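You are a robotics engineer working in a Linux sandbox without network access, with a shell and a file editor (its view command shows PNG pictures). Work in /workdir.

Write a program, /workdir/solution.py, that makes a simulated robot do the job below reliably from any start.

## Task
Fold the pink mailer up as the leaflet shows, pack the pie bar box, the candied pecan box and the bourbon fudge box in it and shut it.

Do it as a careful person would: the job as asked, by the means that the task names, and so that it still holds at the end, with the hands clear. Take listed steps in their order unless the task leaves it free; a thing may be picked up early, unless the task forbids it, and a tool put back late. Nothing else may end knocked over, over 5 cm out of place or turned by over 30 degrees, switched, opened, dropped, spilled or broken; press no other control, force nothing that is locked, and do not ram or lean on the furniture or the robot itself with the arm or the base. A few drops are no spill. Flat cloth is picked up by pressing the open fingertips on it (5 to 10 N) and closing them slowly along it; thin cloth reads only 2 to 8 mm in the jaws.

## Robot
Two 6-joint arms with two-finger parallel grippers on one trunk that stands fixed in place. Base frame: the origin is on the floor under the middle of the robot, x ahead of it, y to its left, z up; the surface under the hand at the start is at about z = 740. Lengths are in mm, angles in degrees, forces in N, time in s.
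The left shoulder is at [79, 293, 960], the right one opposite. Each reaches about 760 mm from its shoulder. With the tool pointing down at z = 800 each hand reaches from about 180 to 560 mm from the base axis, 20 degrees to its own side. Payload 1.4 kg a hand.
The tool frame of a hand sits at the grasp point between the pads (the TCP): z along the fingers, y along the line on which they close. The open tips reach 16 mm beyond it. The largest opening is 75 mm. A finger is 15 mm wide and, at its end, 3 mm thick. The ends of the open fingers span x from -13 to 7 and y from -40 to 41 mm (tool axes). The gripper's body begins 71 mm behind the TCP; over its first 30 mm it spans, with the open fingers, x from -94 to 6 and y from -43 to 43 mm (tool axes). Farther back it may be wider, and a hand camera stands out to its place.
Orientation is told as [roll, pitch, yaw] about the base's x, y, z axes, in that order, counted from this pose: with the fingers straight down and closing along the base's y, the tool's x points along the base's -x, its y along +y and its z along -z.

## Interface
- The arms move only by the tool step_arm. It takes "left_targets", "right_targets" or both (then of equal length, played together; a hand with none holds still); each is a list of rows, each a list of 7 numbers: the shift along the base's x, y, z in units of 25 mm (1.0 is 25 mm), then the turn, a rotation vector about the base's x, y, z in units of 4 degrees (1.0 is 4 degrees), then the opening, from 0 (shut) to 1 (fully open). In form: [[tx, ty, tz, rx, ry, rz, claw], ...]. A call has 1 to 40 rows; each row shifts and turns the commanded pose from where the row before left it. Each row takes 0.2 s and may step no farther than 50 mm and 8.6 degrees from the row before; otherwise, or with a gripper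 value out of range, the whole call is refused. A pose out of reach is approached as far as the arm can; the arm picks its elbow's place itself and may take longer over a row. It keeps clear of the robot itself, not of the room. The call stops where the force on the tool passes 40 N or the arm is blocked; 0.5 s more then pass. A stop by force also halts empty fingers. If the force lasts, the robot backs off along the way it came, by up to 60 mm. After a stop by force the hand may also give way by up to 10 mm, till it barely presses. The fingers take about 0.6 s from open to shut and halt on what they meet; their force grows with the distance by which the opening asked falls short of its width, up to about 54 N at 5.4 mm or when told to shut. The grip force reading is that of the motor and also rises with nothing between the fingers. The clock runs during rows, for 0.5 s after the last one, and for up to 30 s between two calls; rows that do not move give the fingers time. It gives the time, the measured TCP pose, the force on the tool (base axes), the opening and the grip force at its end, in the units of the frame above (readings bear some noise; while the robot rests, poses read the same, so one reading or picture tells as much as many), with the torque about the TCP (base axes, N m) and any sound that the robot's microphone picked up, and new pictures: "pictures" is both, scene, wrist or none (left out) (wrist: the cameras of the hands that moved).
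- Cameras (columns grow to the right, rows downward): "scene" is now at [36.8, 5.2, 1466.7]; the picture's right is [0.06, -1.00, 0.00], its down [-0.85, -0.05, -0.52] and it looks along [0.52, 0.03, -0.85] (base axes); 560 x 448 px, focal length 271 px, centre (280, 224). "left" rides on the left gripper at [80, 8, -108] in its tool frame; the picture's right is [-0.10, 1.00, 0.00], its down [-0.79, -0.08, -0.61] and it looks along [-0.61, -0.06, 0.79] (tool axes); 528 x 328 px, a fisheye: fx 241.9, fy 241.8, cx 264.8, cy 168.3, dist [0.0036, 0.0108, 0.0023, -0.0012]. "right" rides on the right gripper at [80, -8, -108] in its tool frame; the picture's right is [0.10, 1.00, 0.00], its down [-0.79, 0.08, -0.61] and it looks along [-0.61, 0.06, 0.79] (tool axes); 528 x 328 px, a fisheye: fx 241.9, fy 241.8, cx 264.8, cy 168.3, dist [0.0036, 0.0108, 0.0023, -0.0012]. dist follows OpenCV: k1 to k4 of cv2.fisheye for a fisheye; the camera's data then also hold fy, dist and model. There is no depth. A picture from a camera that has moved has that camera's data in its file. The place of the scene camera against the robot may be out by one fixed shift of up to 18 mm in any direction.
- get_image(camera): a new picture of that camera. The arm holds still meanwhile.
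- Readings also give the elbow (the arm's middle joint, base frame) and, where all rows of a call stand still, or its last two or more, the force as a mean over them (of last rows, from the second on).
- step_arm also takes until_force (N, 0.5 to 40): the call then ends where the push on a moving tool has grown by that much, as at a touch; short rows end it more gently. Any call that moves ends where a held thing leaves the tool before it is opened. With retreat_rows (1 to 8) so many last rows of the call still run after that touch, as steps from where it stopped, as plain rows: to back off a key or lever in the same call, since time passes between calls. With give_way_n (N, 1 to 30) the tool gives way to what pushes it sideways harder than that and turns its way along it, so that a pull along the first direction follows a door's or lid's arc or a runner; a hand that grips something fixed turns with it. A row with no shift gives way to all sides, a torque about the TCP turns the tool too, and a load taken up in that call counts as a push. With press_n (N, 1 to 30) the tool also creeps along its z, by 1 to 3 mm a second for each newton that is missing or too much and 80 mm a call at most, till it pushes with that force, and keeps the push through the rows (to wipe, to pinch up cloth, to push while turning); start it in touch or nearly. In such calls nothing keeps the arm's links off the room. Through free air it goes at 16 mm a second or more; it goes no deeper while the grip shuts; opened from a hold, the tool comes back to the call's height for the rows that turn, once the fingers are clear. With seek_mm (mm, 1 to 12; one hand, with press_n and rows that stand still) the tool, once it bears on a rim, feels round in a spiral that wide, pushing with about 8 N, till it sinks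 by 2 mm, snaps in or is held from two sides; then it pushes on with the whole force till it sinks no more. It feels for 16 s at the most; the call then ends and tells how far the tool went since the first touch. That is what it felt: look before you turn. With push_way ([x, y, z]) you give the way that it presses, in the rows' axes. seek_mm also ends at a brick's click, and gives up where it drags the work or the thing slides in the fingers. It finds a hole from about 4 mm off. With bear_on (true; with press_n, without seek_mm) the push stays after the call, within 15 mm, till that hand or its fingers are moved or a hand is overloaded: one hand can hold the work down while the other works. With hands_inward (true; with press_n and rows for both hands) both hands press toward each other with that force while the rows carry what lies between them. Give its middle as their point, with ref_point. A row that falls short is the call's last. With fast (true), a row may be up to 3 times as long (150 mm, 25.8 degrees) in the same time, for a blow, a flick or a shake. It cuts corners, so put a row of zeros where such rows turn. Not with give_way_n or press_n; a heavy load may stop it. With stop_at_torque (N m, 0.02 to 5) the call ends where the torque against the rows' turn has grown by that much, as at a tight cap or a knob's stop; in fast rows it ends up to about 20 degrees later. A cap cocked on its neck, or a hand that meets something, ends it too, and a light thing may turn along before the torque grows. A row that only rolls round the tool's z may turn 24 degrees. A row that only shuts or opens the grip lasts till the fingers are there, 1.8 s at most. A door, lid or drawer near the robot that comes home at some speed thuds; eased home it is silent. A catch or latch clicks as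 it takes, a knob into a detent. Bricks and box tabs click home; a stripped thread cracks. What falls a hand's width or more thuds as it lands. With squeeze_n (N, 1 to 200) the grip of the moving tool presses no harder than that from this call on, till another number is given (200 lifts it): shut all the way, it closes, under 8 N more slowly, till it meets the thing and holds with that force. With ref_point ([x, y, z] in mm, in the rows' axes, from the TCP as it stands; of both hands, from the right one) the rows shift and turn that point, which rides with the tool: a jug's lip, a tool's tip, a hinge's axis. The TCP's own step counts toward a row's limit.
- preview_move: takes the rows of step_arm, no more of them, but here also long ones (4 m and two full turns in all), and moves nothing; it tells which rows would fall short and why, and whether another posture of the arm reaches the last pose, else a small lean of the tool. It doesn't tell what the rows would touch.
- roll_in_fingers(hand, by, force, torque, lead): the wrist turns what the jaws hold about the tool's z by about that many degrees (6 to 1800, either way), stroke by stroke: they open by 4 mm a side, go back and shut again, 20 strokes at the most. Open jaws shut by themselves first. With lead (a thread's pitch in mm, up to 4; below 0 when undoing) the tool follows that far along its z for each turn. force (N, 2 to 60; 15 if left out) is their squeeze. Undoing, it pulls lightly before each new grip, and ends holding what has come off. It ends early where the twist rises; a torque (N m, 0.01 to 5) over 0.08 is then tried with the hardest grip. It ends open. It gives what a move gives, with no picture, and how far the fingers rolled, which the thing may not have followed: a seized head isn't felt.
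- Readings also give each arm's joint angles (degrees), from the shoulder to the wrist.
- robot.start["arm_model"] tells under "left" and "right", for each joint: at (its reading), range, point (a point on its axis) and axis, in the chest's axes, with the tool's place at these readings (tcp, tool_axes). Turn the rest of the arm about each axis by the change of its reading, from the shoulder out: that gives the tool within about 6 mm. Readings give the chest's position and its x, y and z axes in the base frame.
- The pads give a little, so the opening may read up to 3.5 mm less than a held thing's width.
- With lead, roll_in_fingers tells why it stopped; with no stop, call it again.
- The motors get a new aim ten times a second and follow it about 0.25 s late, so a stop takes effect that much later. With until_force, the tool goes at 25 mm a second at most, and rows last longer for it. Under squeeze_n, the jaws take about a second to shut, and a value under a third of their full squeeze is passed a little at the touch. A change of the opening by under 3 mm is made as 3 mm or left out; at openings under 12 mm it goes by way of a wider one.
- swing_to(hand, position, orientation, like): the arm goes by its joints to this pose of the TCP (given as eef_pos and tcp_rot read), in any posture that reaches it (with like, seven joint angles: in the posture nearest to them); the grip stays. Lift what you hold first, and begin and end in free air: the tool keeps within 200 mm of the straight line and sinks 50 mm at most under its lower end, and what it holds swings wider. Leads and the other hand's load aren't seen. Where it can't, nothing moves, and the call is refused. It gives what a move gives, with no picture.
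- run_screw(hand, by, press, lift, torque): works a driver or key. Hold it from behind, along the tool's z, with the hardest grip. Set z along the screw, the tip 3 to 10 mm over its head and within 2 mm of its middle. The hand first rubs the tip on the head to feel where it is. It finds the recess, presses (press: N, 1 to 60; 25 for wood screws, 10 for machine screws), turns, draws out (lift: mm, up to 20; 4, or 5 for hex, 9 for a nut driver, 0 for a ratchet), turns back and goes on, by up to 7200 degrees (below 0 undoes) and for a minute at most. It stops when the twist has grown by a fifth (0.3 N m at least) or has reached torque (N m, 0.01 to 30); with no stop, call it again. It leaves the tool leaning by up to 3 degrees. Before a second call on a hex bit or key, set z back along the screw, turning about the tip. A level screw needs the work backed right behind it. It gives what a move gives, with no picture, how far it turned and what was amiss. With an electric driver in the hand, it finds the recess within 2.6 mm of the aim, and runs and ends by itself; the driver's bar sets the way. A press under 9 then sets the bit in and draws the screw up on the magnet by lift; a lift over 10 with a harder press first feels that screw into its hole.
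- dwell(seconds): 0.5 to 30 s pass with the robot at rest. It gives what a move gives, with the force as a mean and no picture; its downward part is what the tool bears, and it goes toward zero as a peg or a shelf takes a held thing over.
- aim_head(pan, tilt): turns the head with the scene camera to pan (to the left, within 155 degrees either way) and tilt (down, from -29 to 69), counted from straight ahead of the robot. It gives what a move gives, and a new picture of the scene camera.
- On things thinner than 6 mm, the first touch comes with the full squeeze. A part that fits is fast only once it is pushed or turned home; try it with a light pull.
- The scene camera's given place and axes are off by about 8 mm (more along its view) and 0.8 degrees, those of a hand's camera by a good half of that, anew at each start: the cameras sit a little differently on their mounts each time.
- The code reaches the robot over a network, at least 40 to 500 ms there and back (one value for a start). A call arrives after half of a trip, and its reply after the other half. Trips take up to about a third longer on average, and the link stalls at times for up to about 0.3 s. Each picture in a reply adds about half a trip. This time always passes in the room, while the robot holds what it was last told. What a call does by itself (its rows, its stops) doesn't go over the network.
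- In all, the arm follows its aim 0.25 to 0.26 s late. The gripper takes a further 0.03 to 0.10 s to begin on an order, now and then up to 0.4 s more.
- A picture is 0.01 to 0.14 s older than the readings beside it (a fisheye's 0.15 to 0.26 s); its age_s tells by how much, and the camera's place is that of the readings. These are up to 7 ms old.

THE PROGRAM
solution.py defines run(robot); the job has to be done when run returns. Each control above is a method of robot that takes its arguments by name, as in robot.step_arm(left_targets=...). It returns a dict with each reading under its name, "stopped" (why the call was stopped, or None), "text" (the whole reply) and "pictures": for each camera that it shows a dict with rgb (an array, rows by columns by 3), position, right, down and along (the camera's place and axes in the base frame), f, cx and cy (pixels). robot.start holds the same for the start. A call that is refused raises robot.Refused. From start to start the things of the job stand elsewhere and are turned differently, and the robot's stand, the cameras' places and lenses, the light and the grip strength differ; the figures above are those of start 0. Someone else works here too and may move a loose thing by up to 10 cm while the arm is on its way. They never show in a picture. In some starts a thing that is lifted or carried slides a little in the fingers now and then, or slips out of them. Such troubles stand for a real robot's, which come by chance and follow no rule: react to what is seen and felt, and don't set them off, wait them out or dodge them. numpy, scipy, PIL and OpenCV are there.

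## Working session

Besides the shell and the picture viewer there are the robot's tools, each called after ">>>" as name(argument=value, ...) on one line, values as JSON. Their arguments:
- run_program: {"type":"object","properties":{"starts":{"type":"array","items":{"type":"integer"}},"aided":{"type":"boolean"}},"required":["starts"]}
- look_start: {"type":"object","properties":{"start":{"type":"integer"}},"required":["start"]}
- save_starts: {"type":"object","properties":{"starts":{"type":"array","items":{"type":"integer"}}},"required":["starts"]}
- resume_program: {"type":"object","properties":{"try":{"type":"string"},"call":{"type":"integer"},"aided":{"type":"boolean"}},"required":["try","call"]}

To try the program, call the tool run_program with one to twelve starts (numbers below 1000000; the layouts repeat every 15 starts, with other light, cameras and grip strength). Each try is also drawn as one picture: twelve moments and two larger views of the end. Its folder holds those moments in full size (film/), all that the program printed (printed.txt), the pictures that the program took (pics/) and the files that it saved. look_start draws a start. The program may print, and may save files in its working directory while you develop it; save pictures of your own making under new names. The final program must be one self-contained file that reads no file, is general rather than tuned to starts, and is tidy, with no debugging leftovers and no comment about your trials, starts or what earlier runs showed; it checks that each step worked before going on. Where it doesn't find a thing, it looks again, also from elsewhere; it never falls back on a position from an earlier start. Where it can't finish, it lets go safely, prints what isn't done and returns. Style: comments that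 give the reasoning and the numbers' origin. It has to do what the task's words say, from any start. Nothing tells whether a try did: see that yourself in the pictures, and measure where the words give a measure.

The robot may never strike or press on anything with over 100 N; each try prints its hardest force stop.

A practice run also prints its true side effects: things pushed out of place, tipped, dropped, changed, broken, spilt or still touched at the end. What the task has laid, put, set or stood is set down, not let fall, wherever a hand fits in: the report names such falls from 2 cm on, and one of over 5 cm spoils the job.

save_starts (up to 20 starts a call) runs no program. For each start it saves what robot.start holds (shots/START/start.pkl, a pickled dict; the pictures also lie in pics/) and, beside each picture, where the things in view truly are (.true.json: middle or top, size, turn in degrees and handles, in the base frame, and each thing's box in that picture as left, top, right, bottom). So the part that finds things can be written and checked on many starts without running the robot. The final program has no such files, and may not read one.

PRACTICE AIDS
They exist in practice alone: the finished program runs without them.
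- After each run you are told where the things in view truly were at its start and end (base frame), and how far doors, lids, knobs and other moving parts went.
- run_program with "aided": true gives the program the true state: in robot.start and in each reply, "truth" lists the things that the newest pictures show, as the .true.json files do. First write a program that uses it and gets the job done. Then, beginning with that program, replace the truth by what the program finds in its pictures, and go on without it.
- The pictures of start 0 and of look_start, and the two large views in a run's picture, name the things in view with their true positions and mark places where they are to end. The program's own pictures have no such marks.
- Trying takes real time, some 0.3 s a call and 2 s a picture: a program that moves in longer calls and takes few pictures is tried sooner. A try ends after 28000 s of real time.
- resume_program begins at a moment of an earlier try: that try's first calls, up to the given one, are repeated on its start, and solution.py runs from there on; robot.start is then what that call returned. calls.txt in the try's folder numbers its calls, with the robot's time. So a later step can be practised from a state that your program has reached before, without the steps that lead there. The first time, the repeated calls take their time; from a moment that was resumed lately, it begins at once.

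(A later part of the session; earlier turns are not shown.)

```bash
cd /workdir && cat src/p4.py; cat mk; cat src/dbg.py
```

```text
# -------------------------------------------------------------------------------------- looking


def post(s):
    """Where a hand waits between steps: beside the mailer, its camera looking at it from the side."""
    return Way((385, s * 255, 960), lean(s, 30, 8, 75))


def high_post(s):
    """A second viewpoint, from which other faces of the card catch the light."""
    return Way((350, s * 290, 1010), lean(s, 22, 12, 60))


def aside(s):
    """Where an arm hides nothing of the table from the head's camera."""
    return Way((255, s * 540, 950), lean(s, 8, 8))


def look_from(bot, place, pictures='both'):
    """Brings both hands to place(side); the two still rows let the arms settle before the pictures."""
    bot.go({s: place(s) for s in HAND}, step=40, turn=8, hold=2, pictures=pictures)
    return list(bot.views().values())


def find_blank(bot):
    """Finds the flat blank with the head's camera, turning the head if need be."""
    for pan, tilt in ((0, 58), (0, 50), (20, 58), (-20, 58), (0, 66)):
        bot.go({s: aside(s) for s in HAND}, step=40, turn=8)
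        bot.reply = bot.robot.aim_head(pan=pan, tilt=tilt)
        view = bot.views()[0]
        bot.box = Box(search_pose([view], Box()))
        if fit_edges([view], bot.box, spreads(10, .01), (10, 1), (6, 4, 3, 2))[1] > .6:
            return
    raise Failed('the flat mailer is not to be seen')


# Tip x, y from the hands' midline, height, tilt, fwd, yaw: poses as varied as those of the work to come.
CALIBRATION_POSES = ((400, 170, 170, 25, 10, 20), (380, 130, 120, 25, 12, 75), (450, 140, 80, 55, 15, 85),
                     (440, 120, 70, 58, 25, 0), (340, 150, 60, 50, 5, -15), (330, 120, 70, 12, 8, 0),
                     (470, 110, 90, 5, 30, 10), (420, 140, 110, 0, 5, 80), (350, 160, 100, 40, 25, 45),
                     (460, 170, 60, 20, 5, -20), (390, 110, 150, 45, 0, 10), (430, 120, 60, 30, 20, 55))


def calibrate(bot, needed):
    """Finds the joints' offsets and the cameras' mounts from pictures of the flat blank.

    The read poses of the hands are off by up to 6 degrees, the folds need them within about 2 mm. Each
    picture tells how its camera must move for the blank's outline to fit; these moves are explained by six
    offsets and a mount per arm, the head camera's mount and the blank's pose (33 unknowns). Of each hand's
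    pictures, the needed number must agree with the result."""
    for s in HAND:
        bot.arm[s].offsets = np.zeros(6)
    bot.mount = {s: np.zeros(6) for s in bot.mount}
    find_blank(bot)
    midline = np.clip(bot.box.to_base((50, 0, 0))[1], -60, 60)
    shots = [bot.reply]
    for k, (x, y, z, *angles) in enumerate(CALIBRATION_POSES):
        shift = midline + (-50, 0, 50)[(k + needed) % 3]        # a new attempt looks from other places
        bot.go({s: Way((x, shift + s * y, TABLE + z), lean(s, *angles), 30) for s in HAND},
               step=35, turn=8, hold=2, pictures='wrist', may_stop=True)
        shots.append(bot.reply)
    view = look_from(bot, aside, 'scene')[0]
    last, box = bot.reply, bot.box.but()
    if np.linalg.norm(search_pose([view], box)[:2] - box.pose[:2]) > 18:
        raise Failed('the mailer was moved during the calibration')
    first = {1: 0, -1: 12, 0: 24}
    prior = np.diag(1 / np.r_[np.tile([2.5] * 6 + [4] * 3 + [.6] * 3, 2), [8] * 3, [.8] * 3, [20, 20, 3]] ** 2)
    x = np.zeros(33)
    for reaches in ((14, 8, 5, 3, 3), (6, 4, 3, 2)):
        data = []
        for bot.reply in shots:
            for s, view in bot.views().items():
                p, R, J = view.p, view.R, np.zeros((6, 33))
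                if reaches[0] > 10:
                    lock_on(view, bot.box)
                info, matched = fit_edges([view], bot.box.but(), spreads(.01, .01), (15, 5), reaches)
                if matched < .5:        # a fit that has locked on the wrong edges matches under 45 %
                    continue
                if s:
                    _, _, points, axes = bot.arm[s].fk(bot.joints(s))
                    J[:, first[s]:first[s] + 6] = np.vstack([np.radians(np.cross(axes, p - points)).T, axes.T])
                m = first[s] + 6 * abs(s)
                J[:3, m:m + 3] = J[3:, m + 3:m + 6] = R
                J[:2, 30:32] = -np.eye(2)
                J[:, 32] = -np.r_[np.radians(np.cross(UP, p - bot.box.to_base((0, 0, 0)))), UP]
                # The joints' play leaves each picture about 0.6 mm and 0.2 degrees off on its own.
                cover = np.linalg.inv(info[-6:, -6:] + 1e-4 * np.eye(6)) + np.diag([.36] * 3 + [.04] * 3)
                data.append((s, J, np.r_[view.p - p, to_rv(view.R @ R.T)], np.linalg.inv(cover)))
        d = np.zeros(33)
        for k in range(6):
            misses = [(y - J @ d) @ W @ (y - J @ d) for _, J, y, W in data]
            rows = [(J, y, W / (1 + min(k, 1) * miss / 20)) for (_, J, y, W), miss in zip(data, misses)]
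            d = np.linalg.solve(prior + sum(J.T @ W @ J for J, _, W in rows),
                                sum(J.T @ W @ y for J, y, W in rows) - prior @ x)
        x += d
        bot.box.state[:3] += d[30:]
        for s, m in first.items():
            bot.mount[s] = bot.mount[s] + d[m + 6 * abs(s):][:6]
            if s:
                bot.arm[s].offsets = bot.arm[s].offsets + d[m:m + 6]
    bot.reply = last
    agreeing = [s for (s, *_), miss in zip(data, misses) if miss < 30]
    if min(agreeing.count(s) for s in HAND) < needed:
        raise Failed('the calibration pictures disagree')


def survey(bot, in_doubt=False):
    """Measures the mailer from both posts and the head.

    Only the last step's creases may be far from what is expected; in doubt, all that were ever bent."""
    bot.bent.update(bot.bending, (name for name in NAMES[1:] if abs(bot.box[name]) > 10))
    bent = sorted(bot.bent, key=NAMES.index)
    creases = bent if in_doubt else bot.bending
    matched, box = measure(look_from(bot, post), bot.box, creases, bent)
    if matched < .55:       # a right fit matches 60 to 95 % of the silhouette
        second = measure(look_from(bot, high_post), bot.box, creases, bent)
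        matched, box = max((matched, box), second, key=lambda found: found[0])
        bot.go({s: post(s) for s in HAND}, hold=2)
    if matched < .3:
        raise Failed('the mailer is not to be made out')
    bot.box = box.but((*box.pose[:2], wrap(box.pose[2])))
    bot.resync(*HAND)


def via(bot, s, *ways, **options):
    """Moves one hand through these waypoints."""
    return bot.go({s: list(ways)}, **options)


def withdraw(bot):
    """Backs both hands out from wherever they are: along the fingers, which taper, then over the lid."""
    for s in (bot.busy, -bot.busy):
        here = bot.here(s)
        if min(np.linalg.norm(here.p - place(s).p) for place in (post, aside)) < 30:
            continue
        if here.w == 0 and holds_good(bot, s):
            lower(bot, s, here.but((TABLE + 10 - here.p[2]) * UP))
        here = bot.here(s).but(w=min(75, bot.width(s) + 8))
        via(bot, s, here, hold=2, may_stop=True, squeeze_n=200)
        via(bot, s, here.but(-110 * here.R[:, 2]), step=12, may_stop=True)
        x, y, _ = bot.tip(s)
        if s * y < 120:
            via(bot, s, Way((min(x, 360), y, 990), lean(s, 50, 10)), step=15, may_stop=True)
        via(bot, s, post(s), may_stop=True)


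# ---------------------------------------------------------------------------------------- goods

WORK_ZONE = (-365, 330)         # y between which the blank and the fingers sweep the table


def locate_goods(bot, names):
    """Finds these goods on the table with the head's camera; it looks again, farther round and with the arms
    elsewhere, for any that it misses."""
    for name in names:
        bot.goods.pop(name, None)
    for place, pan, tilt in ((aside, 22, 58), (post, 40, 52), (aside, 45, 64)):
        bot.go({s: place(s) for s in HAND}, step=40, turn=8)
        views = []
        for aim in ((pan, tilt), (-pan, tilt), (0, 58)):
            bot.reply = bot.robot.aim_head(pan=aim[0], tilt=aim[1])
            views.append(bot.views()[0])
        for name in names:
            if name not in bot.goods and (pose := find_good(views, name, bot.box)) is not None:
                bot.goods[name] = pose
        if set(names) <= set(bot.goods):
            return


def grip_way(s, pose, fwd, z=TABLE):
    """Jaws round a good that lies at pose, the tool pointing along it by fwd.

    The pads reach ahead of a leaning tip, so the tip goes 12 mm short of the middle, 10 mm over the ground."""
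    Z = yawed(pose[2])
    return Way(V(*pose[:2], z) + Z @ V(-12, 0, 10), Z @ lean(s, 0, fwd), 72)


def plate_gap(arm, way):
    """How far the gripper, its camera and the wrist stay ahead of the robot's own plate."""
    q, _ = arm.ik(way.tcp(), way.R, arm.q0)
    corners = np.vstack(arm_solids(arm, q, way.w, False)[:5])
    return corners[corners[:, 2] < PLATE[:, 2].max() + 25, 0].min() - PLATE[:, 0].max() + 10


def meets_mailer(box, way):
    """Whether an edge of the mailer lies within the block that the gripper and its camera fill."""
    P = (outline_points(*box.frames()) - way.tcp()) @ way.R
    return ((P > (-96, -60, -200)) & (P < (104, 60, -40))).all(1).any()


def choose_grip(bot, pose, leans):
    """The hand, the good's pose as seen from the end that is gripped, and the lean; None if out of reach."""
    s = 1 if pose[1] > 0 else -1
    options = []
    for flip in (0, 180):
        for rank, fwd in enumerate(leans):
            way = grip_way(s, pose + (0, 0, flip), fwd)
            room = min(min(bot.arm[s].slack(w), plate_gap(bot.arm[s], w)) for w in (way, way.but(120 * UP)))
            if room > 3:
                options.append((min(room, 12) - 3 * rank - 30 * meets_mailer(bot.box, way), flip, fwd))
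    if options:
        _, flip, fwd = max(options)
        return s, pose + (0, 0, flip), fwd


def rake(bot, pose):
    """Draws a good that no grip reaches toward the shoulder, with the fingertips behind it."""
    s = 1 if pose[1] > 0 else -1
    away = V(*pose[:2], 0) - V(*bot.arm[s].points[0, :2], 0)
    heading = np.degrees(np.arctan2(away[1], away[0]))
    u, skew = unit(away), heading - pose[2]
    edge = min(GOOD[0] / 2 / (abs(cos(skew)) + 1e-6), (GOOD[1] / 2 + 12 * abs(cos(skew))) / (abs(sin(skew)) + 1e-6))
    # Beyond 46 degrees the hand's camera would touch the table, so it is rolled to the side. If even that falls
    # short, the fingertips come down on the good's top and draw it by friction.
    reaches = [(fwd, 0, 0) for fwd in (25, 33, 40, 46)] + [(54, 90, short) for short in range(0, 90, 6)]
    for fwd, roll, short in reaches:
        p = V(*pose[:2], TABLE + 9) + u * (edge + 16 + fwd / 4 - short)
        behind = Way(p, yawed(heading) @ lean(s, 0, fwd, roll), 0 if roll else 20)
        if bot.arm[s].slack(behind) > -1:
            break
    via(bot, s, behind.but(70 * UP - 60 * u), behind.but(30 * UP), may_stop=True)
    drawn = behind.but(-u * np.clip(np.linalg.norm(away) - 430, 60, 140))
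    via(bot, s, behind, drawn, drawn.but(10 * u + 5 * UP), drawn.but(80 * UP + 10 * u), step=12, may_stop=True)


def pick(bot, name, leans):
    """Grips and lifts a good. Gives the hand and its lean, or None if no grip with these leans reaches it."""
    for _ in range(3):
        choice = choose_grip(bot, bot.goods[name], leans)
        if choice is None:
            return None
        s, pose, fwd = choice
        way = grip_way(s, pose, fwd)
        via(bot, s, way.but(120 * UP), way.but(60 * UP), step=35, turn=8, hold=2, pictures='wrist')
        # Someone may have moved it meanwhile, and the hand's camera sees it better anyway.
        view = bot.views()[s]
        by_colour = find_good([view], name, bot.box, near=pose)
        by_edges = snap_to_edges(view, pose if by_colour is None else by_colour)
        seen = by_colour if by_edges is None else by_edges
        if seen is None:
            bot.tries['see', name] += 1
            if bot.tries['see', name] % 2:
                raise Failed(f'the {name} box is not where it was')
            seen = pose         # the head's camera has just found it here again
        bot.goods[name] = seen
        if np.linalg.norm(seen[:2] - pose[:2]) < 16:        # more than the head's error: it may still be moving
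            break
    way = grip_way(s, V(*seen[:2], pose[2] + wrap(2 * (seen[2] - pose[2])) / 2), fwd)
    via(bot, s, way.but(30 * UP), way, step=12, hold=1, until_force=14)
    via(bot, s, way.but(w=0), hold=4, squeeze_n=16)
    convey(bot, s, way.but(35 * UP, w=0))
    return s, fwd


def holds_good(bot, s):
    """A good is 46 mm wide, and the pads give by up to 3.5 mm."""
    return 39 < bot.width(s) < 51


def convey(bot, s, *ways, **options):
    """Moves a gripped good and checks that it is still between the jaws."""
    if not via(bot, s, *ways, may_stop=True, **options) or not holds_good(bot, s):
        raise Failed('the good is not in the hand, or it met something')


def lower(bot, s, way):
    """Lowers a gripped good to way, or until it touches down; tells whether it got there."""
    via(bot, s, way.but(-3 * UP), step=5, hold=1, may_stop=True, until_force=9)
    return bot.tip(s)[2] < way.p[2] + 9


def room_at(spot, others):
    """Least distance from these outlines to the middle third of a good that lies lengthwise at spot."""
    return min(-cv2.pointPolygonTest(cv2.convexHull(P[:, :2].astype(np.float32)), (spot[0] + x, spot[1]), True)
               for P in others for x in (-15, 0, 15))


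def in_the_way(pose):
    y = good_corners(pose)[:, 1]
    return y.max() > WORK_ZONE[0] and y.min() < WORK_ZONE[1]


def lay_aside(bot, name, s, fwd):
    """Sets the good in the hand down beside the work zone, lengthwise, with room for the open jaws (58 mm).

    The table's sides may be as near as y = 490."""
    others = outlines(bot.box) + [good_corners(pose) for other, pose in bot.goods.items() if other != name]
    spots = [V(x, s * y, 0) for y in (415, 440, 392) for x in (380, 500, 410, 440, 470, 530, 560, 350)]
    spots = [spot for spot in spots if bot.arm[s].slack(grip_way(s, spot, fwd).but(35 * UP)) > 2] or spots
    for _ in range(3):
        spot = max(spots, key=lambda spot: min(room_at(spot, others), 58))
        way = grip_way(s, spot, fwd).but(w=0)
        raised = bot.here(s).but(max(0, TABLE + 45 - bot.tip(s)[2]) * UP)
        convey(bot, s, raised, way.but(35 * UP), way.but(27 * UP), step=20)
        if lower(bot, s, way):
            break
        others.append(good_corners(spot))
    here = bot.here(s).but(w=68)
    via(bot, s, here, here, here.but(70 * UP), step=15, squeeze_n=200)


def park(bot, name):
    """Moves a good to where it is out of the way and easy to grip."""
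    held = pick(bot, name, (27, 15, 36, 4, -6))
    if held is None:
        rake(bot, bot.goods[name])
    else:
        lay_aside(bot, name, *held)


def clear_table(bot):
    """Parks every good that lies where the mailer is to be folded."""
    for _ in range(9):
        locate_goods(bot, GOODS)
        names = [name for name, pose in bot.goods.items() if in_the_way(pose)]
        if not names:
            return
        try:
            park(bot, max(names, key=lambda name: abs(bot.goods[name][1])))
        except Failed:
            withdraw(bot)


# --------------------------------------------------------------------------- moving the mailer

ACROSS = V(408, 30, -90)        # lid to the right: each long crease lies between the hands
AHEAD = V(430, 0, 0)            # lid away from the robot: each side faces a hand
NEAR = V(382, 0, 0)             # the same, with the wings in reach
SHUT = V(392, 45, -87)          # lid to the right again: one hand is before the tuck flap, one behind the lid

DRAG_SPOTS = [(x, s * y) for s in HAND for x, y in
              ((-92, 128), (92, 128), (207, 120), (280, 45), (0, 205), (0, 135), (-95, 55), (190, 45))]


def drag(bot, goal):
    """One stroke of both fingertips pressed on the flat blank, toward the goal pose.

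    Finger and table grip the card about equally, so the fingers must be far apart and on small flaps to turn
    it, and about a tenth of the turn is lost. They keep 285 mm ahead, where there is always table."""
    box = bot.box
    spots = [spot for spot in DRAG_SPOTS if spot[0] < 251 or box['tuck'] < 10]      # not on a creased tuck flap
    pivot, end = box.to_base((50, 0, 0)), Box(goal).to_base((50, 0, 0)) - (7, 0, 0)     # loaded tips creep ahead
    turns = {np.clip(1.12 * wrap(goal[2] - box.pose[2]), -most, most) for most in (75, 55, 35, 15, 0)}
    best = (-np.inf,)
    for turn, shift in [(turn, part * (end - pivot)) for turn in turns for part in (1, .6, .3)]:
        paths = np.array([[pivot + t * shift + yawed(t * turn) @ (box.to_base((*spot, CARD)) - pivot)
                           for t in np.linspace(0, 1, 9)] for spot in spots])
        usable = {s: paths[(paths[..., 0].min(1) > 285) & (paths[..., 0].max(1) < 580)
                           & (np.linalg.norm(paths[..., :2] - bot.arm[s].points[0, :2], axis=2).max(1) < 550)]
                  for s in HAND}
        for left in usable[1]:
            for right in usable[-1]:
                apart = (left - right)[:, 1].min()
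                span = min(np.linalg.norm(left[0] - right[0]), 400)
                score = abs(turn) + np.linalg.norm(shift) / 3 + span / 3 + apart / 20
                if apart > 160 and score > best[0]:
                    best = (score, {1: left, -1: right}, turn / 1.12, shift)
    if len(best) == 1:
        raise Failed('no place to press on the blank')
    _, path, turn, shift = best

    def way(s, k):
        p = path[s][k]
        return Way(p, lean(s, 8 + max(0, 100 - s * p[1]) / 8, np.interp(p[0], [400, 600], [0, 25])))

    bot.go({s: way(s, 0).but(30 * UP) for s in HAND}, step=35, turn=8)
    bot.go({s: way(s, 0).but(F=-7 * UP) for s in HAND}, step=10, hold=1)
    for s in HAND:      # each millimetre of error in height is 2 N, so the height is taken from the touch
        path[s][:, 2] = bot.tip(s)[2]
    bot.go({s: [way(s, k).but(F=5 * unit(path[s][k] - path[s][k - 1]) - 10 * UP) for k in range(1, 9)]
            for s in HAND}, step=14, hold=1, until_force=27, may_stop=True)     # a tip may dig in
    done = sum(np.linalg.norm(path[s] - bot.tip(s), axis=1) for s in HAND).argmin() / 8
    bot.go({s: [bot.here(s).but(z * UP) for z in (3, 45)] for s in HAND}, step=12)
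    yaw = box.pose[2] + done * turn
    box.state[:3] = (*(pivot + done * shift - yawed(yaw) @ V(50, 0, 0))[:2], yaw)


def front_grip(box, y, flip, tilt, up=38):
    """Jaws astride the front wall at Y = y, so far up the wall, leaning along it by tilt."""
    R = box.axes @ rv(0, box['front'] - 90, 0) @ rv(tilt, 0, 0) @ yawed(flip) @ DOWNWARD
    return Way(box.to_base(box.on('front', -64 - up, y, 0)), R)


def seize(bot, s, way, squeeze):
    """Pinches the front wall at way."""
    via(bot, s, way.but(-80 * way.R[:, 2], w=40), step=35, turn=8)
    via(bot, s, way.but(w=40), step=20)
    via(bot, s, way, hold=3, squeeze_n=squeeze)
    if not 1 < bot.width(s) < 8:
        raise Failed('the front wall is not between the jaws')


def let_go(bot, s):
    """Opens the jaws and backs out along the fingers."""
    here = bot.here(s).but(w=40)
    via(bot, s, here, here, here.but(-80 * here.R[:, 2]), squeeze_n=200)


def carry(bot, goal):
    """Pinches the front wall and slides the mailer as far toward the goal pose as one wrist can turn."""
    box = bot.box
    change = V(*(goal[:2] - box.pose[:2]), wrap(goal[2] - box.pose[2]))
    stages = [box.but(box.pose + t * change) for t in np.linspace(0, 1, 7)]
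    options = []
    for s in HAND:
        for grip in [(s * 45, flip, tilt) for flip in (90, -90) for tilt in (0, 12, -12, 24, -24)]:
            ways = [front_grip(stage, *grip) for stage in stages]
            room = [bot.arm[s].slack(way) if s * way.p[1] > -45 else -1
                    for way in [front_grip(box, *grip, up=118)] + ways]
            n = (np.minimum.accumulate(room) > 6).sum()
            options.append((n, min(*room[:max(n, 1)], 20) - abs(grip[2]) / 4, s, ways))
    n, _, s, ways = max(options, key=lambda option: option[:2])
    if n < 3:
        raise Failed('the front wall is out of reach')

    def overhead(way):
        """Higher than the tuck flap (230 mm), which the hand must pass; up there the wrist has to lean."""
        return Way((*way.p[:2], TABLE + 250), rv(-s * 20, -20, 0) @ way.R, 40)

    via(bot, s, post(s).but(30 * UP), overhead(ways[0]), step=35, turn=8, may_stop=True)
    seize(bot, s, ways[0], 30)
    via(bot, s, *[way.but(2 * UP) for way in ways[1:n - 1]], step=12, turn=4, hold=1)
    bot.box = stages[n - 2]
    let_go(bot, s)
    via(bot, s, overhead(bot.here(s)), post(s).but(30 * UP), step=35, turn=8, may_stop=True)

#!/bin/bash
# mk [CONFIG LINE] ; builds solution.py with the harness.  mk final -> without
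cd /workdir
if [ "$1" = final ]; then cat src/p[1-6].py > solution.py; exit; fi
cat src/p[1-6].py src/dbg.py > solution.py; echo "$1" >> solution.py
if [ -n "$2" ]; then python3 - $2 $3 >> solution.py <<'P'
import sys,pickle,base64,glob
L=pickle.load(open(glob.glob('runs/'+sys.argv[1].replace('/','_start'))[0]+'/log.pkl','rb'))
print('RESUME =',base64.b64encode([r for r in L if r['n']==int(sys.argv[2])][0]['snap']))
P
fi
python3 -m py_compile solution.py

# ================================================================ development harness (not in the final file)
import pickle, sys, time, traceback, base64
LOG = []; OUT = []; G = dict(n=0, truth={}, gauge=np.zeros(3), t0=time.time())
TN = {'lid': 'lid', 'tuck flap': 'tuck', 'front wall': 'front', 'back wall': 'back'}
for _sd in ('left', 'right'):
    for _a, _b in (('inner wall', 'inner'), ('wall top', 'top'), ('outer wall', 'outer'), ('lid wing', 'wing'), ('back ear', 'back ear'), ('front ear', 'front ear')): TN[_sd + ' ' + _a] = _sd + ' ' + _b
def short(n): w = n.split(); return n[:2] if len(w) == 1 else w[0][0].upper() + (w[1][:2] if len(w) == 2 else w[1][0] + 'e')
def say(*a, loud=False):
    OUT.append(' '.join(map(str, a)))
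    if loud: print(OUT[-1])
def true_box(T=None):
    b = Box(); b.tilt = 0
    for t in (T or G['truth']).values():
        if t['name'] == 'pink mailer': b.state[:3] = V(*t['centre'][:2], wrap(t['yaw'] + 90)); b.tilt = t['tilt']
        if 'now' in t and t['name'][12:] in TN: b[TN[t['name'][12:]]] = t['now']
    return b
def fmt(v): return ','.join(f'{x:.0f}' for x in v)
def state_line(b, names=None): return f"M[{fmt(b.pose)}]" + (f"t{b.tilt}" if getattr(b, 'tilt', 0) else '') + ' ' + ' '.join(f'{short(n)}{b[n]:.0f}' for n in NAMES[1:] if abs(b[n]) > 2 and (names is None or n in names))
def caller():
    f = sys._getframe(1); o = []
    while f:
        if f.f_code.co_name not in ('go', 'via', '_via', '<listcomp>', 'call', 'caller', 'convey', 'look_from', 'work', 'run', '<lambda>', 'wrapped') and f.f_code.co_name in globals(): o.append(f'{f.f_code.co_name}:{f.f_lineno}')
        f = f.f_back
    return o[0] if o else ''
class Spy:
    def __init__(s, robot): s.r = robot; s.start = robot.start; s.Refused = robot.Refused; s.bot = None
    def __getattr__(s, name):
        def call(**kw):
            who = caller(); extra = name == 'step_arm' and 'pictures' not in kw and FILM and who.split(':')[0] in FILM and all(r[-1][:6] == [0] * 6 for k, r in kw.items() if k.endswith('targets'))
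            if extra: kw['pictures'] = FILM_CAMS
            if type(s.r).__name__ == 'Fake': s.r.tag = who
            r = getattr(s.r, name)(**kw); G['n'] += 1
            if type(s.r).__name__ == 'Fake': return r
            seen = [t['name'][12:] for t in r.get('truth', [])] if r.get('pictures') else []
            if seen: G['truth'].update({t['name']: t for t in r['truth']})
            d = dict(r); d.update(n=G['n'], tag=who, T=dict(G['truth'])); d['pictures'] = {k: {**p, 'rgb': cv2.imencode('.jpg' if extra else '.png', np.ascontiguousarray(p['rgb'][..., ::-1]))[1].ravel()} for k, p in (r.get('pictures') or {}).items()}; LOG.append(d)
            b = s.bot; old = b.reply; b.reply = r; o = f"{G['n']} {who}"; tb = true_box(); ref = tb.but(tb.pose + G['gauge']) if seen else b.box
            for k in HAND:
                if HAND[k] + '_targets' in kw or r['stopped']: o += f" {HAND[k][0]}[{fmt(ref.from_base(b.tip(k)))}]F[{fmt(b.read(k, 'ft_force') @ ref.axes)}]w{b.width(k):.0f}"
            b.reply = old
            if seen: o += ' ' + state_line(tb, [TN.get(n) for n in seen])
            note = [l[:120] for l in r['text'].split('\n') if ' hand' in l or 'sound' in l or 'heard' in l or 'click' in l]
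            say(o, *note)
            if r['stopped'] and 'held' not in r['stopped'] or 'out of reach' in r['text']: say('  !', G['n'], who, note[0][:100] if note else '', loud=True)
            return r
        return call
def snapshot(bot): return pickle.dumps({**{k: v for k, v in bot.__dict__.items() if k not in ('robot', 'reply', 'arm', 'target', 'box')}, 'offsets': {s: bot.arm[s].offsets for s in HAND}, 'state': bot.box.state, 'gauge': G['gauge'], 'n': G['n']})
def restore(bot, blob):
    d = pickle.loads(blob); bot.box = Box(); bot.box.state = d.pop('state'); G['gauge'] = d.pop('gauge'); G['n'] = d.pop('n')
    for s, o in d.pop('offsets').items(): bot.arm[s].offsets = o
    bot.__dict__.update(d); bot.packed = dict(bot.packed); bot.tries = collections.Counter(bot.tries); bot.latched = bot.latched if isinstance(bot.latched, set) else {s for s, n in bot.latched.items() if n}; bot.target = {s: post(s) for s in HAND}
_measure = measure
def measure(*a):
    r = _measure(*a); G['m'] = r[0]; return r
_survey = survey
def survey(bot, doubt=False):
    before = bot.box.state.copy(); t = time.time(); _survey(bot, doubt); creases = NAMES[1:] if doubt else bot.bending; last = [r for r in LOG if r.get('pictures') or r is LOG[0]][-1]; last.update(before=before, creases=creases)
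    tb = true_box()
    if G['truth']:
        if not G['gauge'].any(): G['gauge'] = V(*(bot.box.pose - tb.pose)[:2], wrap(bot.box.pose[2] - tb.pose[2]))
        e = bot.box.state - tb.state; e[:3] -= G['gauge']; e[2] = wrap(e[2])
        seen = [TN.get(t['name'][12:]) for t in last.get('truth', [])]
        bad = {n: e[2 + k] for k, n in enumerate(NAMES) if k and n in seen and abs(e[2 + k]) > 6}
        say(f"== {G['n']} {G.get('step', '')} {state_line(tb)} | m{G.get('m', 0):.2f} e[{fmt(e[:3])}]", *[f'{short(n)}{v:+.0f}' for n, v in bad.items()])
        if CHEAT:
            if abs(e[:3]).max() > 6: bot.box.state[:3] -= e[:3]
            for n, v in bad.items():
                if abs(v) > 10: bot.box[n] = tb[n]
    else: say(f"== {G['n']} {G.get('step', '')} {state_line(bot.box)} | m{G.get('m', 0):.2f}")
    if bot.packed or 'pack' in G.get('step', ''):
        ref = tb.but(tb.pose + G['gauge']); o = f"{G['n']}   packed"
        for n in GOODS:
            t = G['truth'].get(n + ' box')
            if t: o += f" {n[:3]} T[{fmt(tb.from_base(V(*t['centre'])))},{wrap(2 * (t['yaw'] + 90 - tb.pose[2])) / 2:.0f}]t{t['tilt']}"
            if n in bot.packed: o += f"[{fmt(bot.packed[n])}]"
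        say(o)
    LOG[-1]['snap'] = snapshot(bot); G['step'] = ''
    if STOP and STOP(bot): raise SystemExit
def _wrap(f):
    def wrapped(bot, *a):
        G['step'] = f.__name__ + (str([x for x in a if not isinstance(x, np.ndarray)]) if a else ''); G.setdefault('path', []).append(G['step'].replace('[]', '').replace(' ', ''))
        try: return f(bot, *a)
        except Failed as e: G['step'] += ' FAILED'; say('  FAILED', G['n'], G['step'], str(e)[:70], loud=True); raise
    wrapped.__name__ = f.__name__; return wrapped
for _n in 'calibrate park drag carry prise_lid crease_tuck crease_front raise_walls fold_ear crease_side roll_side open_lid fold_wing pack spread shut press_lid reopen'.split():
    if _n in globals(): globals()[_n] = _wrap(globals()[_n])
_locate = locate_goods
def locate_goods(bot, names):
    _locate(bot, names); o = f"-- {G['n']} goods"
    for n in names:
        t = G['truth'].get(n + ' box'); p = bot.goods.get(n)
        o += f" {n[:3]} " + ('NONE' if p is None else f'[{fmt(p)}]') + (f"e[{fmt([*(p[:2] - t['centre'][:2]), wrap(2 * (p[2] - t['yaw'] - 90)) / 2])}]" if t and p is not None else '')
    say(o); LOG[-1]['snap0'] = snapshot(bot)
_run, _Bot = run, Bot
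def Bot(robot): robot.bot = _Bot(robot); return robot.bot
def run(robot):
    spy = Spy(robot)
    try:
        if RESUME:
            bot = Bot(spy); restore(bot, base64.b64decode(RESUME))
            try: survey(bot, True); work(bot)
            except Failed as e: print('Not finished:', e)
        else: _run(spy)
    except SystemExit: pass
    except Exception: print(traceback.format_exc()[-900:])
    finally:
        if type(robot).__name__ != 'Fake':
            pickle.dump(LOG, open('log.pkl', 'wb')); open('trace.txt', 'w').write('\n'.join(OUT) + '\n')
CHEAT = True; FILM = (); FILM_CAMS = 'scene'; RESUME = None; STOP = None
_scan = scan_creases
def scan_creases(views, box, names):
    _scan(views, box, names)
    if sys._getframe(1).f_code.co_name != 'survey': say(G['n'], 'scan', state_line(box, names))
SPLIT = ()
_via = via
def via(bot, s, *ways, **o):
    if sys._getframe(1).f_code.co_name in SPLIT and 'hold' in o: return all([_via(bot, s, w, **o) for w in ways])
    return _via(bot, s, *ways, **o)
_undone = undone
def undone(bot):
    if not isinstance(sys.exc_info()[1], Failed): print(traceback.format_exc()[-900:])
    return _undone(bot)
```

```bash
cd /workdir && ls runs/103_start261/pics | grep -v json | tr '\n' ' '; echo; ls runs/103_start261/film; sed -n '78,500p' runs/103_start261/calls.txt | awk '{printf "%s:%s:%s ", $1,$2,substr($4,1,3)}'
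```

```text
000_left.png 000_right.png 000_scene.png 002_scene.png 003_left.png 003_right.png 005_left.png 005_right.png 006_left.png 006_right.png 007_left.png 007_right.png 009_left.png 009_right.png 010_left.png 010_right.png 011_left.png 011_right.png 013_left.png 013_right.png 014_left.png 014_right.png 016_left.png 016_right.png 017_left.png 017_right.png 019_left.png 019_right.png 020_scene.png 023_scene.png 024_scene.png 025_scene.png 026_right.png 037_scene.png 038_scene.png 039_scene.png 042_scene.png 043_scene.png 044_scene.png 045_left.png 056_scene.png 057_scene.png 058_scene.png 064_scene.png 065_scene.png 066_scene.png 072_scene.png 073_scene.png 074_scene.png 075_left.png 075_right.png 075_scene.png 082_left.png 082_right.png 082_scene.png 088_left.png 088_right.png 088_scene.png 094_left.png 094_right.png 094_scene.png 101_left.png 101_right.png 101_scene.png 115_left.png 115_right.png 115_scene.png 129_left.png 129_right.png 129_scene.png 139_left.png 139_right.png 139_scene.png 158_left.png 158_right.png 158_scene.png 167_left.png 167_right.png 167_scene.png 175_left.png 175_right.png 175_scene.png 186_left.png 186_right.png 186_scene.png 197_left.png 197_right.png 197_scene.png 209_left.png 209_right.png 209_scene.png 220_left.png 220_right.png 220_scene.png 228_left.png 228_right.png 228_scene.png 235_left.png 235_right.png 235_scene.png 271_left.png 271_right.png 271_scene.png 302_left.png 302_right.png 302_scene.png 311_left.png 311_right.png 311_scene.png 336_left.png 336_right.png 336_scene.png 345_left.png 345_right.png 345_scene.png 356_left.png 356_right.png 356_scene.png 364_left.png 364_right.png 364_scene.png 380_left.png 380_right.png 380_scene.png 389_left.png 389_right.png 389_scene.png 418_left.png 418_right.png 418_scene.png 448_left.png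 448_right.png 448_scene.png 457_left.png 457_right.png 457_scene.png 468_left.png 468_right.png 468_scene.png 470_scene.png 471_scene.png 472_scene.png 473_left.png 480_left.png 480_right.png 480_scene.png 482_scene.png 483_scene.png 484_scene.png 485_left.png 492_left.png 492_right.png 492_scene.png 496_left.png 496_right.png 496_scene.png 498_scene.png 499_scene.png 500_scene.png 501_right.png 508_left.png 508_right.png 508_scene.png 516_left.png 516_right.png 516_scene.png 524_left.png 524_right.png 524_scene.png 529_left.png 529_scene.png 534_left.png 534_right.png 534_scene.png 
00_0s.png
01_122s.png
02_292s.png
03_484s.png
04_752s.png
05_932s.png
06_1155s.png
07_1250s.png
08_1343s.png
09_1351s.png
10_1428s.png
11_1473s.png
78:259.5:ste 79:261.8:ste 80:264.9:ste 81:266.7:swi 82:269.6:ste 83:270.7:ste 84:272.2:ste 85:274.2:ste 86:275.3:ste 87:277.0:ste 88:279.7:ste 89:282.4:ste 90:284.9:ste 91:287.0:ste 92:288.5:ste 93:291.8:ste 94:296.7:ste 95:297.9:ste 96:299.4:ste 97:300.7:ste 98:302.6:ste 99:303.7:ste 100:305.2:ste 101:306.7:ste 102:308.8:ste 103:312.3:ste 104:315.3:ste 105:317.0:ste 106:320.5:ste 107:325.5:ste 108:326.4:ste 109:327.9:ste 110:329.2:ste 111:331.1:ste 112:338.1:ste 113:341.8:ste 114:343.1:ste 115:346.6:ste 116:351.2:swi 117:352.1:swi 118:356.4:ste 119:357.7:ste 120:359.2:ste 121:360.9:ste 122:363.0:ste 123:368.2:ste 124:370.4:ste 125:372.9:ste 126:377.9:ste 127:379.9:ste 128:385.6:ste 129:389.0:ste 130:395.7:ste 131:400.2:ste 132:403.8:ste 133:413.4:ste 134:414.9:ste 135:416.6:ste 136:419.7:ste 137:424.6:ste 138:426.5:ste 139:431.9:ste 140:433.2:ste 141:439.3:ste 142:440.8:ste 143:442.5:ste 144:445.6:ste 145:447.7:ste 146:449.6:ste 147:452.3:ste 148:453.6:ste 149:456.6:ste 150:458.3:ste 151:460.0:ste 152:462.9:ste 153:468.2:ste 154:474.6:ste 155:477.9:ste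 156:479.1:ste 157:481.0:ste 158:484.5:ste 159:487.5:swi 160:491.8:ste 161:492.9:ste 162:494.4:ste 163:496.5:ste 164:502.2:ste 165:508.6:ste 166:512.1:ste 167:515.8:ste 168:519.3:ste 169:522.7:swi 170:524.6:ste 171:526.2:ste 172:527.9:ste 173:530.2:ste 174:535.6:ste 175:541.9:ste 176:545.2:ste 177:546.4:ste 178:548.3:ste 179:551.8:ste 180:554.8:swi 181:559.0:ste 182:560.1:ste 183:561.6:ste 184:563.8:ste 185:569.7:ste 186:576.1:ste 187:579.6:ste 188:583.2:ste 189:586.8:ste 190:593.6:ste 191:595.3:ste 192:597.0:ste 193:600.2:ste 194:602.3:ste 195:604.2:ste 196:607.1:ste 197:608.4:ste 198:611.4:ste 199:613.1:ste 200:615.0:ste 201:618.6:ste 202:621.9:ste 203:623.8:ste 204:626.3:ste 205:628.6:swi 206:630.5:ste 207:632.2:ste 208:633.9:ste 209:636.4:ste 210:640.7:ste 211:644.2:ste 212:648.3:ste 213:650.2:ste 214:653.9:ste 215:657.7:ste 216:659.6:ste 217:662.5:ste 218:665.0:ste 219:667.8:ste 220:670.3:ste 221:671.8:ste 222:674.9:ste 223:676.4:ste 224:678.3:ste 225:681.6:ste 226:683.7:ste 227:685.4:ste 228:689.2:ste 229:691.3:ste 230:693.0:ste 231:696.3:ste 232:698.4:ste 233:700.1:ste 234:703.4:ste 235:707.5:ste 236:708.4:ste 237:710.3:ste 238:713.5:ste 239:715.7:swi 240:717.6:ste 241:719.3:ste 242:721.2:ste 243:723.3:ste 244:728.2:ste 245:732.0:ste 246:733.9:ste 247:736.4:ste 248:738.7:ste 249:741.0:ste 250:743.6:ste 251:745.1:ste 252:748.2:ste 253:749.7:ste 254:751.6:ste 255:754.9:ste 256:757.1:ste 257:758.8:ste 258:762.1:ste 259:764.2:ste 260:765.9:ste 261:769.2:ste 262:771.3:ste 263:773.0:ste 264:776.3:ste 265:780.4:ste 266:781.3:ste 267:783.2:ste 268:786.3:ste 269:794.7:swi 270:795.6:swi 271:797.8:ste 272:799.5:ste 273:801.4:ste 274:805.7:ste 275:809.9:ste 276:811.8:ste 277:814.1:ste 278:817.6:ste 279:819.3:ste 280:821.0:ste 281:823.1:ste 282:827.4:ste 283:830.9:ste 284:834.6:ste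 285:836.5:ste 286:840.2:ste 287:844.0:ste 288:845.9:ste 289:849.0:ste 290:851.3:ste 291:853.8:ste 292:855.7:ste 293:857.7:ste 294:860.8:ste 295:862.2:ste 296:864.0:ste 297:867.3:ste 298:871.4:ste 299:872.5:ste 300:874.4:ste 301:877.5:ste 302:879.7:swi 303:884.9:ste 304:886.4:ste 305:888.1:ste 306:891.5:ste 307:893.6:ste 308:895.6:ste 309:898.5:ste 310:899.8:ste 311:901.7:swi 312:906.0:ste 313:907.1:ste 314:908.6:ste 315:910.5:ste 316:914.1:ste 317:917.8:ste 318:921.4:ste 319:925.1:ste 320:928.6:ste 321:931.7:ste 322:939.4:ste 323:940.9:ste 324:942.6:ste 325:945.5:ste 326:947.6:ste 327:949.6:ste 328:952.5:ste 329:953.8:ste 330:958.9:ste 331:960.0:ste 332:961.5:ste 333:963.5:ste 334:967.1:ste 335:970.8:ste 336:974.3:ste 337:975.3:ste 338:976.6:ste 339:979.3:ste 340:981.2:ste 341:982.5:ste 342:985.2:ste 343:988.1:ste 344:991.5:ste 345:992.8:ste 346:1005.0:swi 347:1010.0:ste 348:1011.5:ste 349:1013.1:ste 350:1016.1:ste 351:1018.2:ste 352:1020.1:ste 353:1023.0:ste 354:1024.3:ste 355:1026.9:ste 356:1028.6:ste 357:1030.3:ste 358:1032.4:ste 359:1037.4:ste 360:1041.1:ste 361:1043.0:ste 362:1046.0:ste 363:1048.4:ste 364:1050.9:ste 365:1052.9:ste 366:1056.0:ste 367:1057.5:ste 368:1059.2:ste 369:1062.5:ste 370:1064.6:ste 371:1066.5:ste 372:1069.8:ste 373:1071.9:ste 374:1073.6:ste 375:1077.0:ste 376:1079.1:ste 377:1080.6:ste 378:1083.9:ste 379:1088.4:ste 380:1089.5:ste 381:1091.5:ste 382:1094.6:ste 383:1105.2:swi 384:1107.1:ste 385:1108.8:ste 386:1110.7:ste 387:1112.8:ste 388:1117.7:ste 389:1121.4:ste 390:1123.5:ste 391:1126.7:ste 392:1129.5:ste 393:1132.0:ste 394:1133.5:ste 395:1136.7:ste 396:1138.2:ste 397:1144.5:ste 398:1147.9:ste 399:1150.0:ste 400:1151.7:ste 401:1155.0:ste 402:1157.1:ste 403:1159.0:ste 404:1162.3:ste 405:1164.4:ste 406:1166.1:ste 407:1169.4:ste 408:1173.7:ste 409:1174.8:ste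 410:1176.7:ste 411:1179.8:ste 412:1191.5:swi 413:1197.0:ste 414:1198.5:ste 415:1200.2:ste 416:1203.3:ste 417:1205.4:ste 418:1207.3:ste 419:1210.2:ste 420:1211.5:ste 421:1213.5:swi 422:1215.3:ste 423:1217.2:ste 424:1219.0:ste 425:1221.0:ste 426:1225.4:ste 427:1230.3:ste 428:1233.6:ste 429:1234.7:ste 430:1236.6:ste 431:1239.7:ste 432:1244.9:ste 433:1246.4:aim 434:1248.2:aim 435:1249.7:aim 436:1257.0:ste 437:1261.4:ste 438:1264.9:ste 439:1266.0:ste 440:1272.4:ste 441:1274.7:ste 442:1280.6:ste 443:1283.8:ste 444:1287.2:ste 445:1288.7:aim 446:1290.5:aim 447:1292.0:aim 448:1297.7:ste 449:1302.3:ste 450:1305.8:ste 451:1307.0:ste 452:1313.7:ste 453:1316.0:ste 454:1322.5:ste 455:1325.6:ste 456:1332.4:ste 457:1335.5:ste 458:1339.9:ste 459:1343.0:ste 460:1346.5:ste 461:1348.0:aim 462:1349.8:aim 463:1351.3:aim 464:1355.5:ste 465:1360.0:ste 466:1363.5:ste 467:1364.5:ste 468:1371.1:ste 469:1373.5:ste 470:1379.8:ste 471:1382.9:ste 472:1388.5:ste 473:1390.0:ste 474:1391.7:ste 475:1394.6:ste 476:1398.7:ste 477:1400.6:ste 478:1404.3:ste 479:1405.7:ste 480:1411.5:ste 481:1413.0:ste 482:1414.7:ste 483:1417.8:ste 484:1421.2:ste 485:1423.1:ste 486:1426.6:ste 487:1427.9:ste 488:1434.1:ste 489:1435.6:ste 490:1440.6:ste 491:1445.7:ste 492:1448.3:ste 493:1450.8:ste 494:1454.4:ste 495:1462.5:ste 496:1466.6:ste 497:1469.8:ste 498:1473.3:swi 
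```

View /workdir/runs/103_start261/film.png

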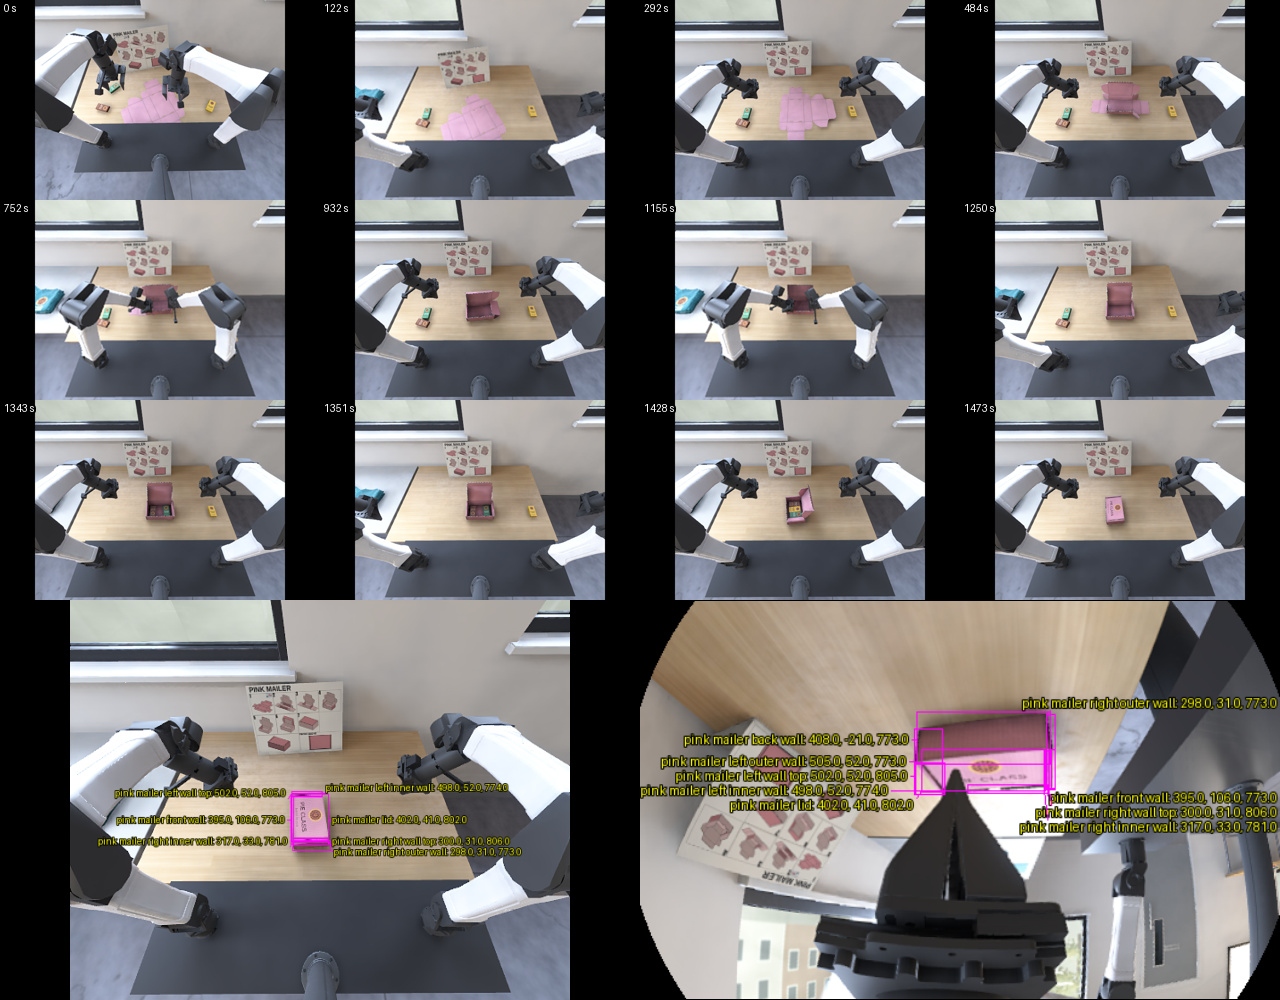

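```bash
cd /workdir && python3 - <<'P'
import cv2,numpy as np
ns=[220,228,235,271,302,311,336,345,356,364,380,389,418,448,457,468,496,524]
T=[]
for n in ns:
    a=cv2.imread(f'runs/103_start261/pics/{n:03d}_scene.png')[140:280,200:380]
    b=cv2.imread(f'runs/103_start261/pics/{n:03d}_left.png')[20:200,150:380]
    a=cv2.resize(a,(257,200),interpolation=cv2.INTER_CUBIC); b=cv2.resize(b,(255,200),interpolation=cv2.INTER_CUBIC)
    t=np.hstack([a,b]); cv2.putText(t,str(n),(3,16),0,.6,(0,255,255),2); T.append(t)
cv2.imwrite('tmp/a.png',np.vstack([np.hstack(T[i:i+3]) for i in range(0,18,3)]))
P
ls runs/103_start261/pics/*json | head -3; cat runs/103_start261/pics/271_scene.json | head -c 600
```

```text
runs/103_start261/pics/000_left.json
runs/103_start261/pics/000_right.json
runs/103_start261/pics/000_scene.json
{"position": [38.0, -0.0, 1467.8], "right": [0.0001, -1.0, 0.0], "down": [-0.848, 0.0, -0.5301], "along": [0.5301, 0.0, -0.848], "f": 223.9, "cx": 280.0, "cy": 224.0, "age_s": 0.042}
```

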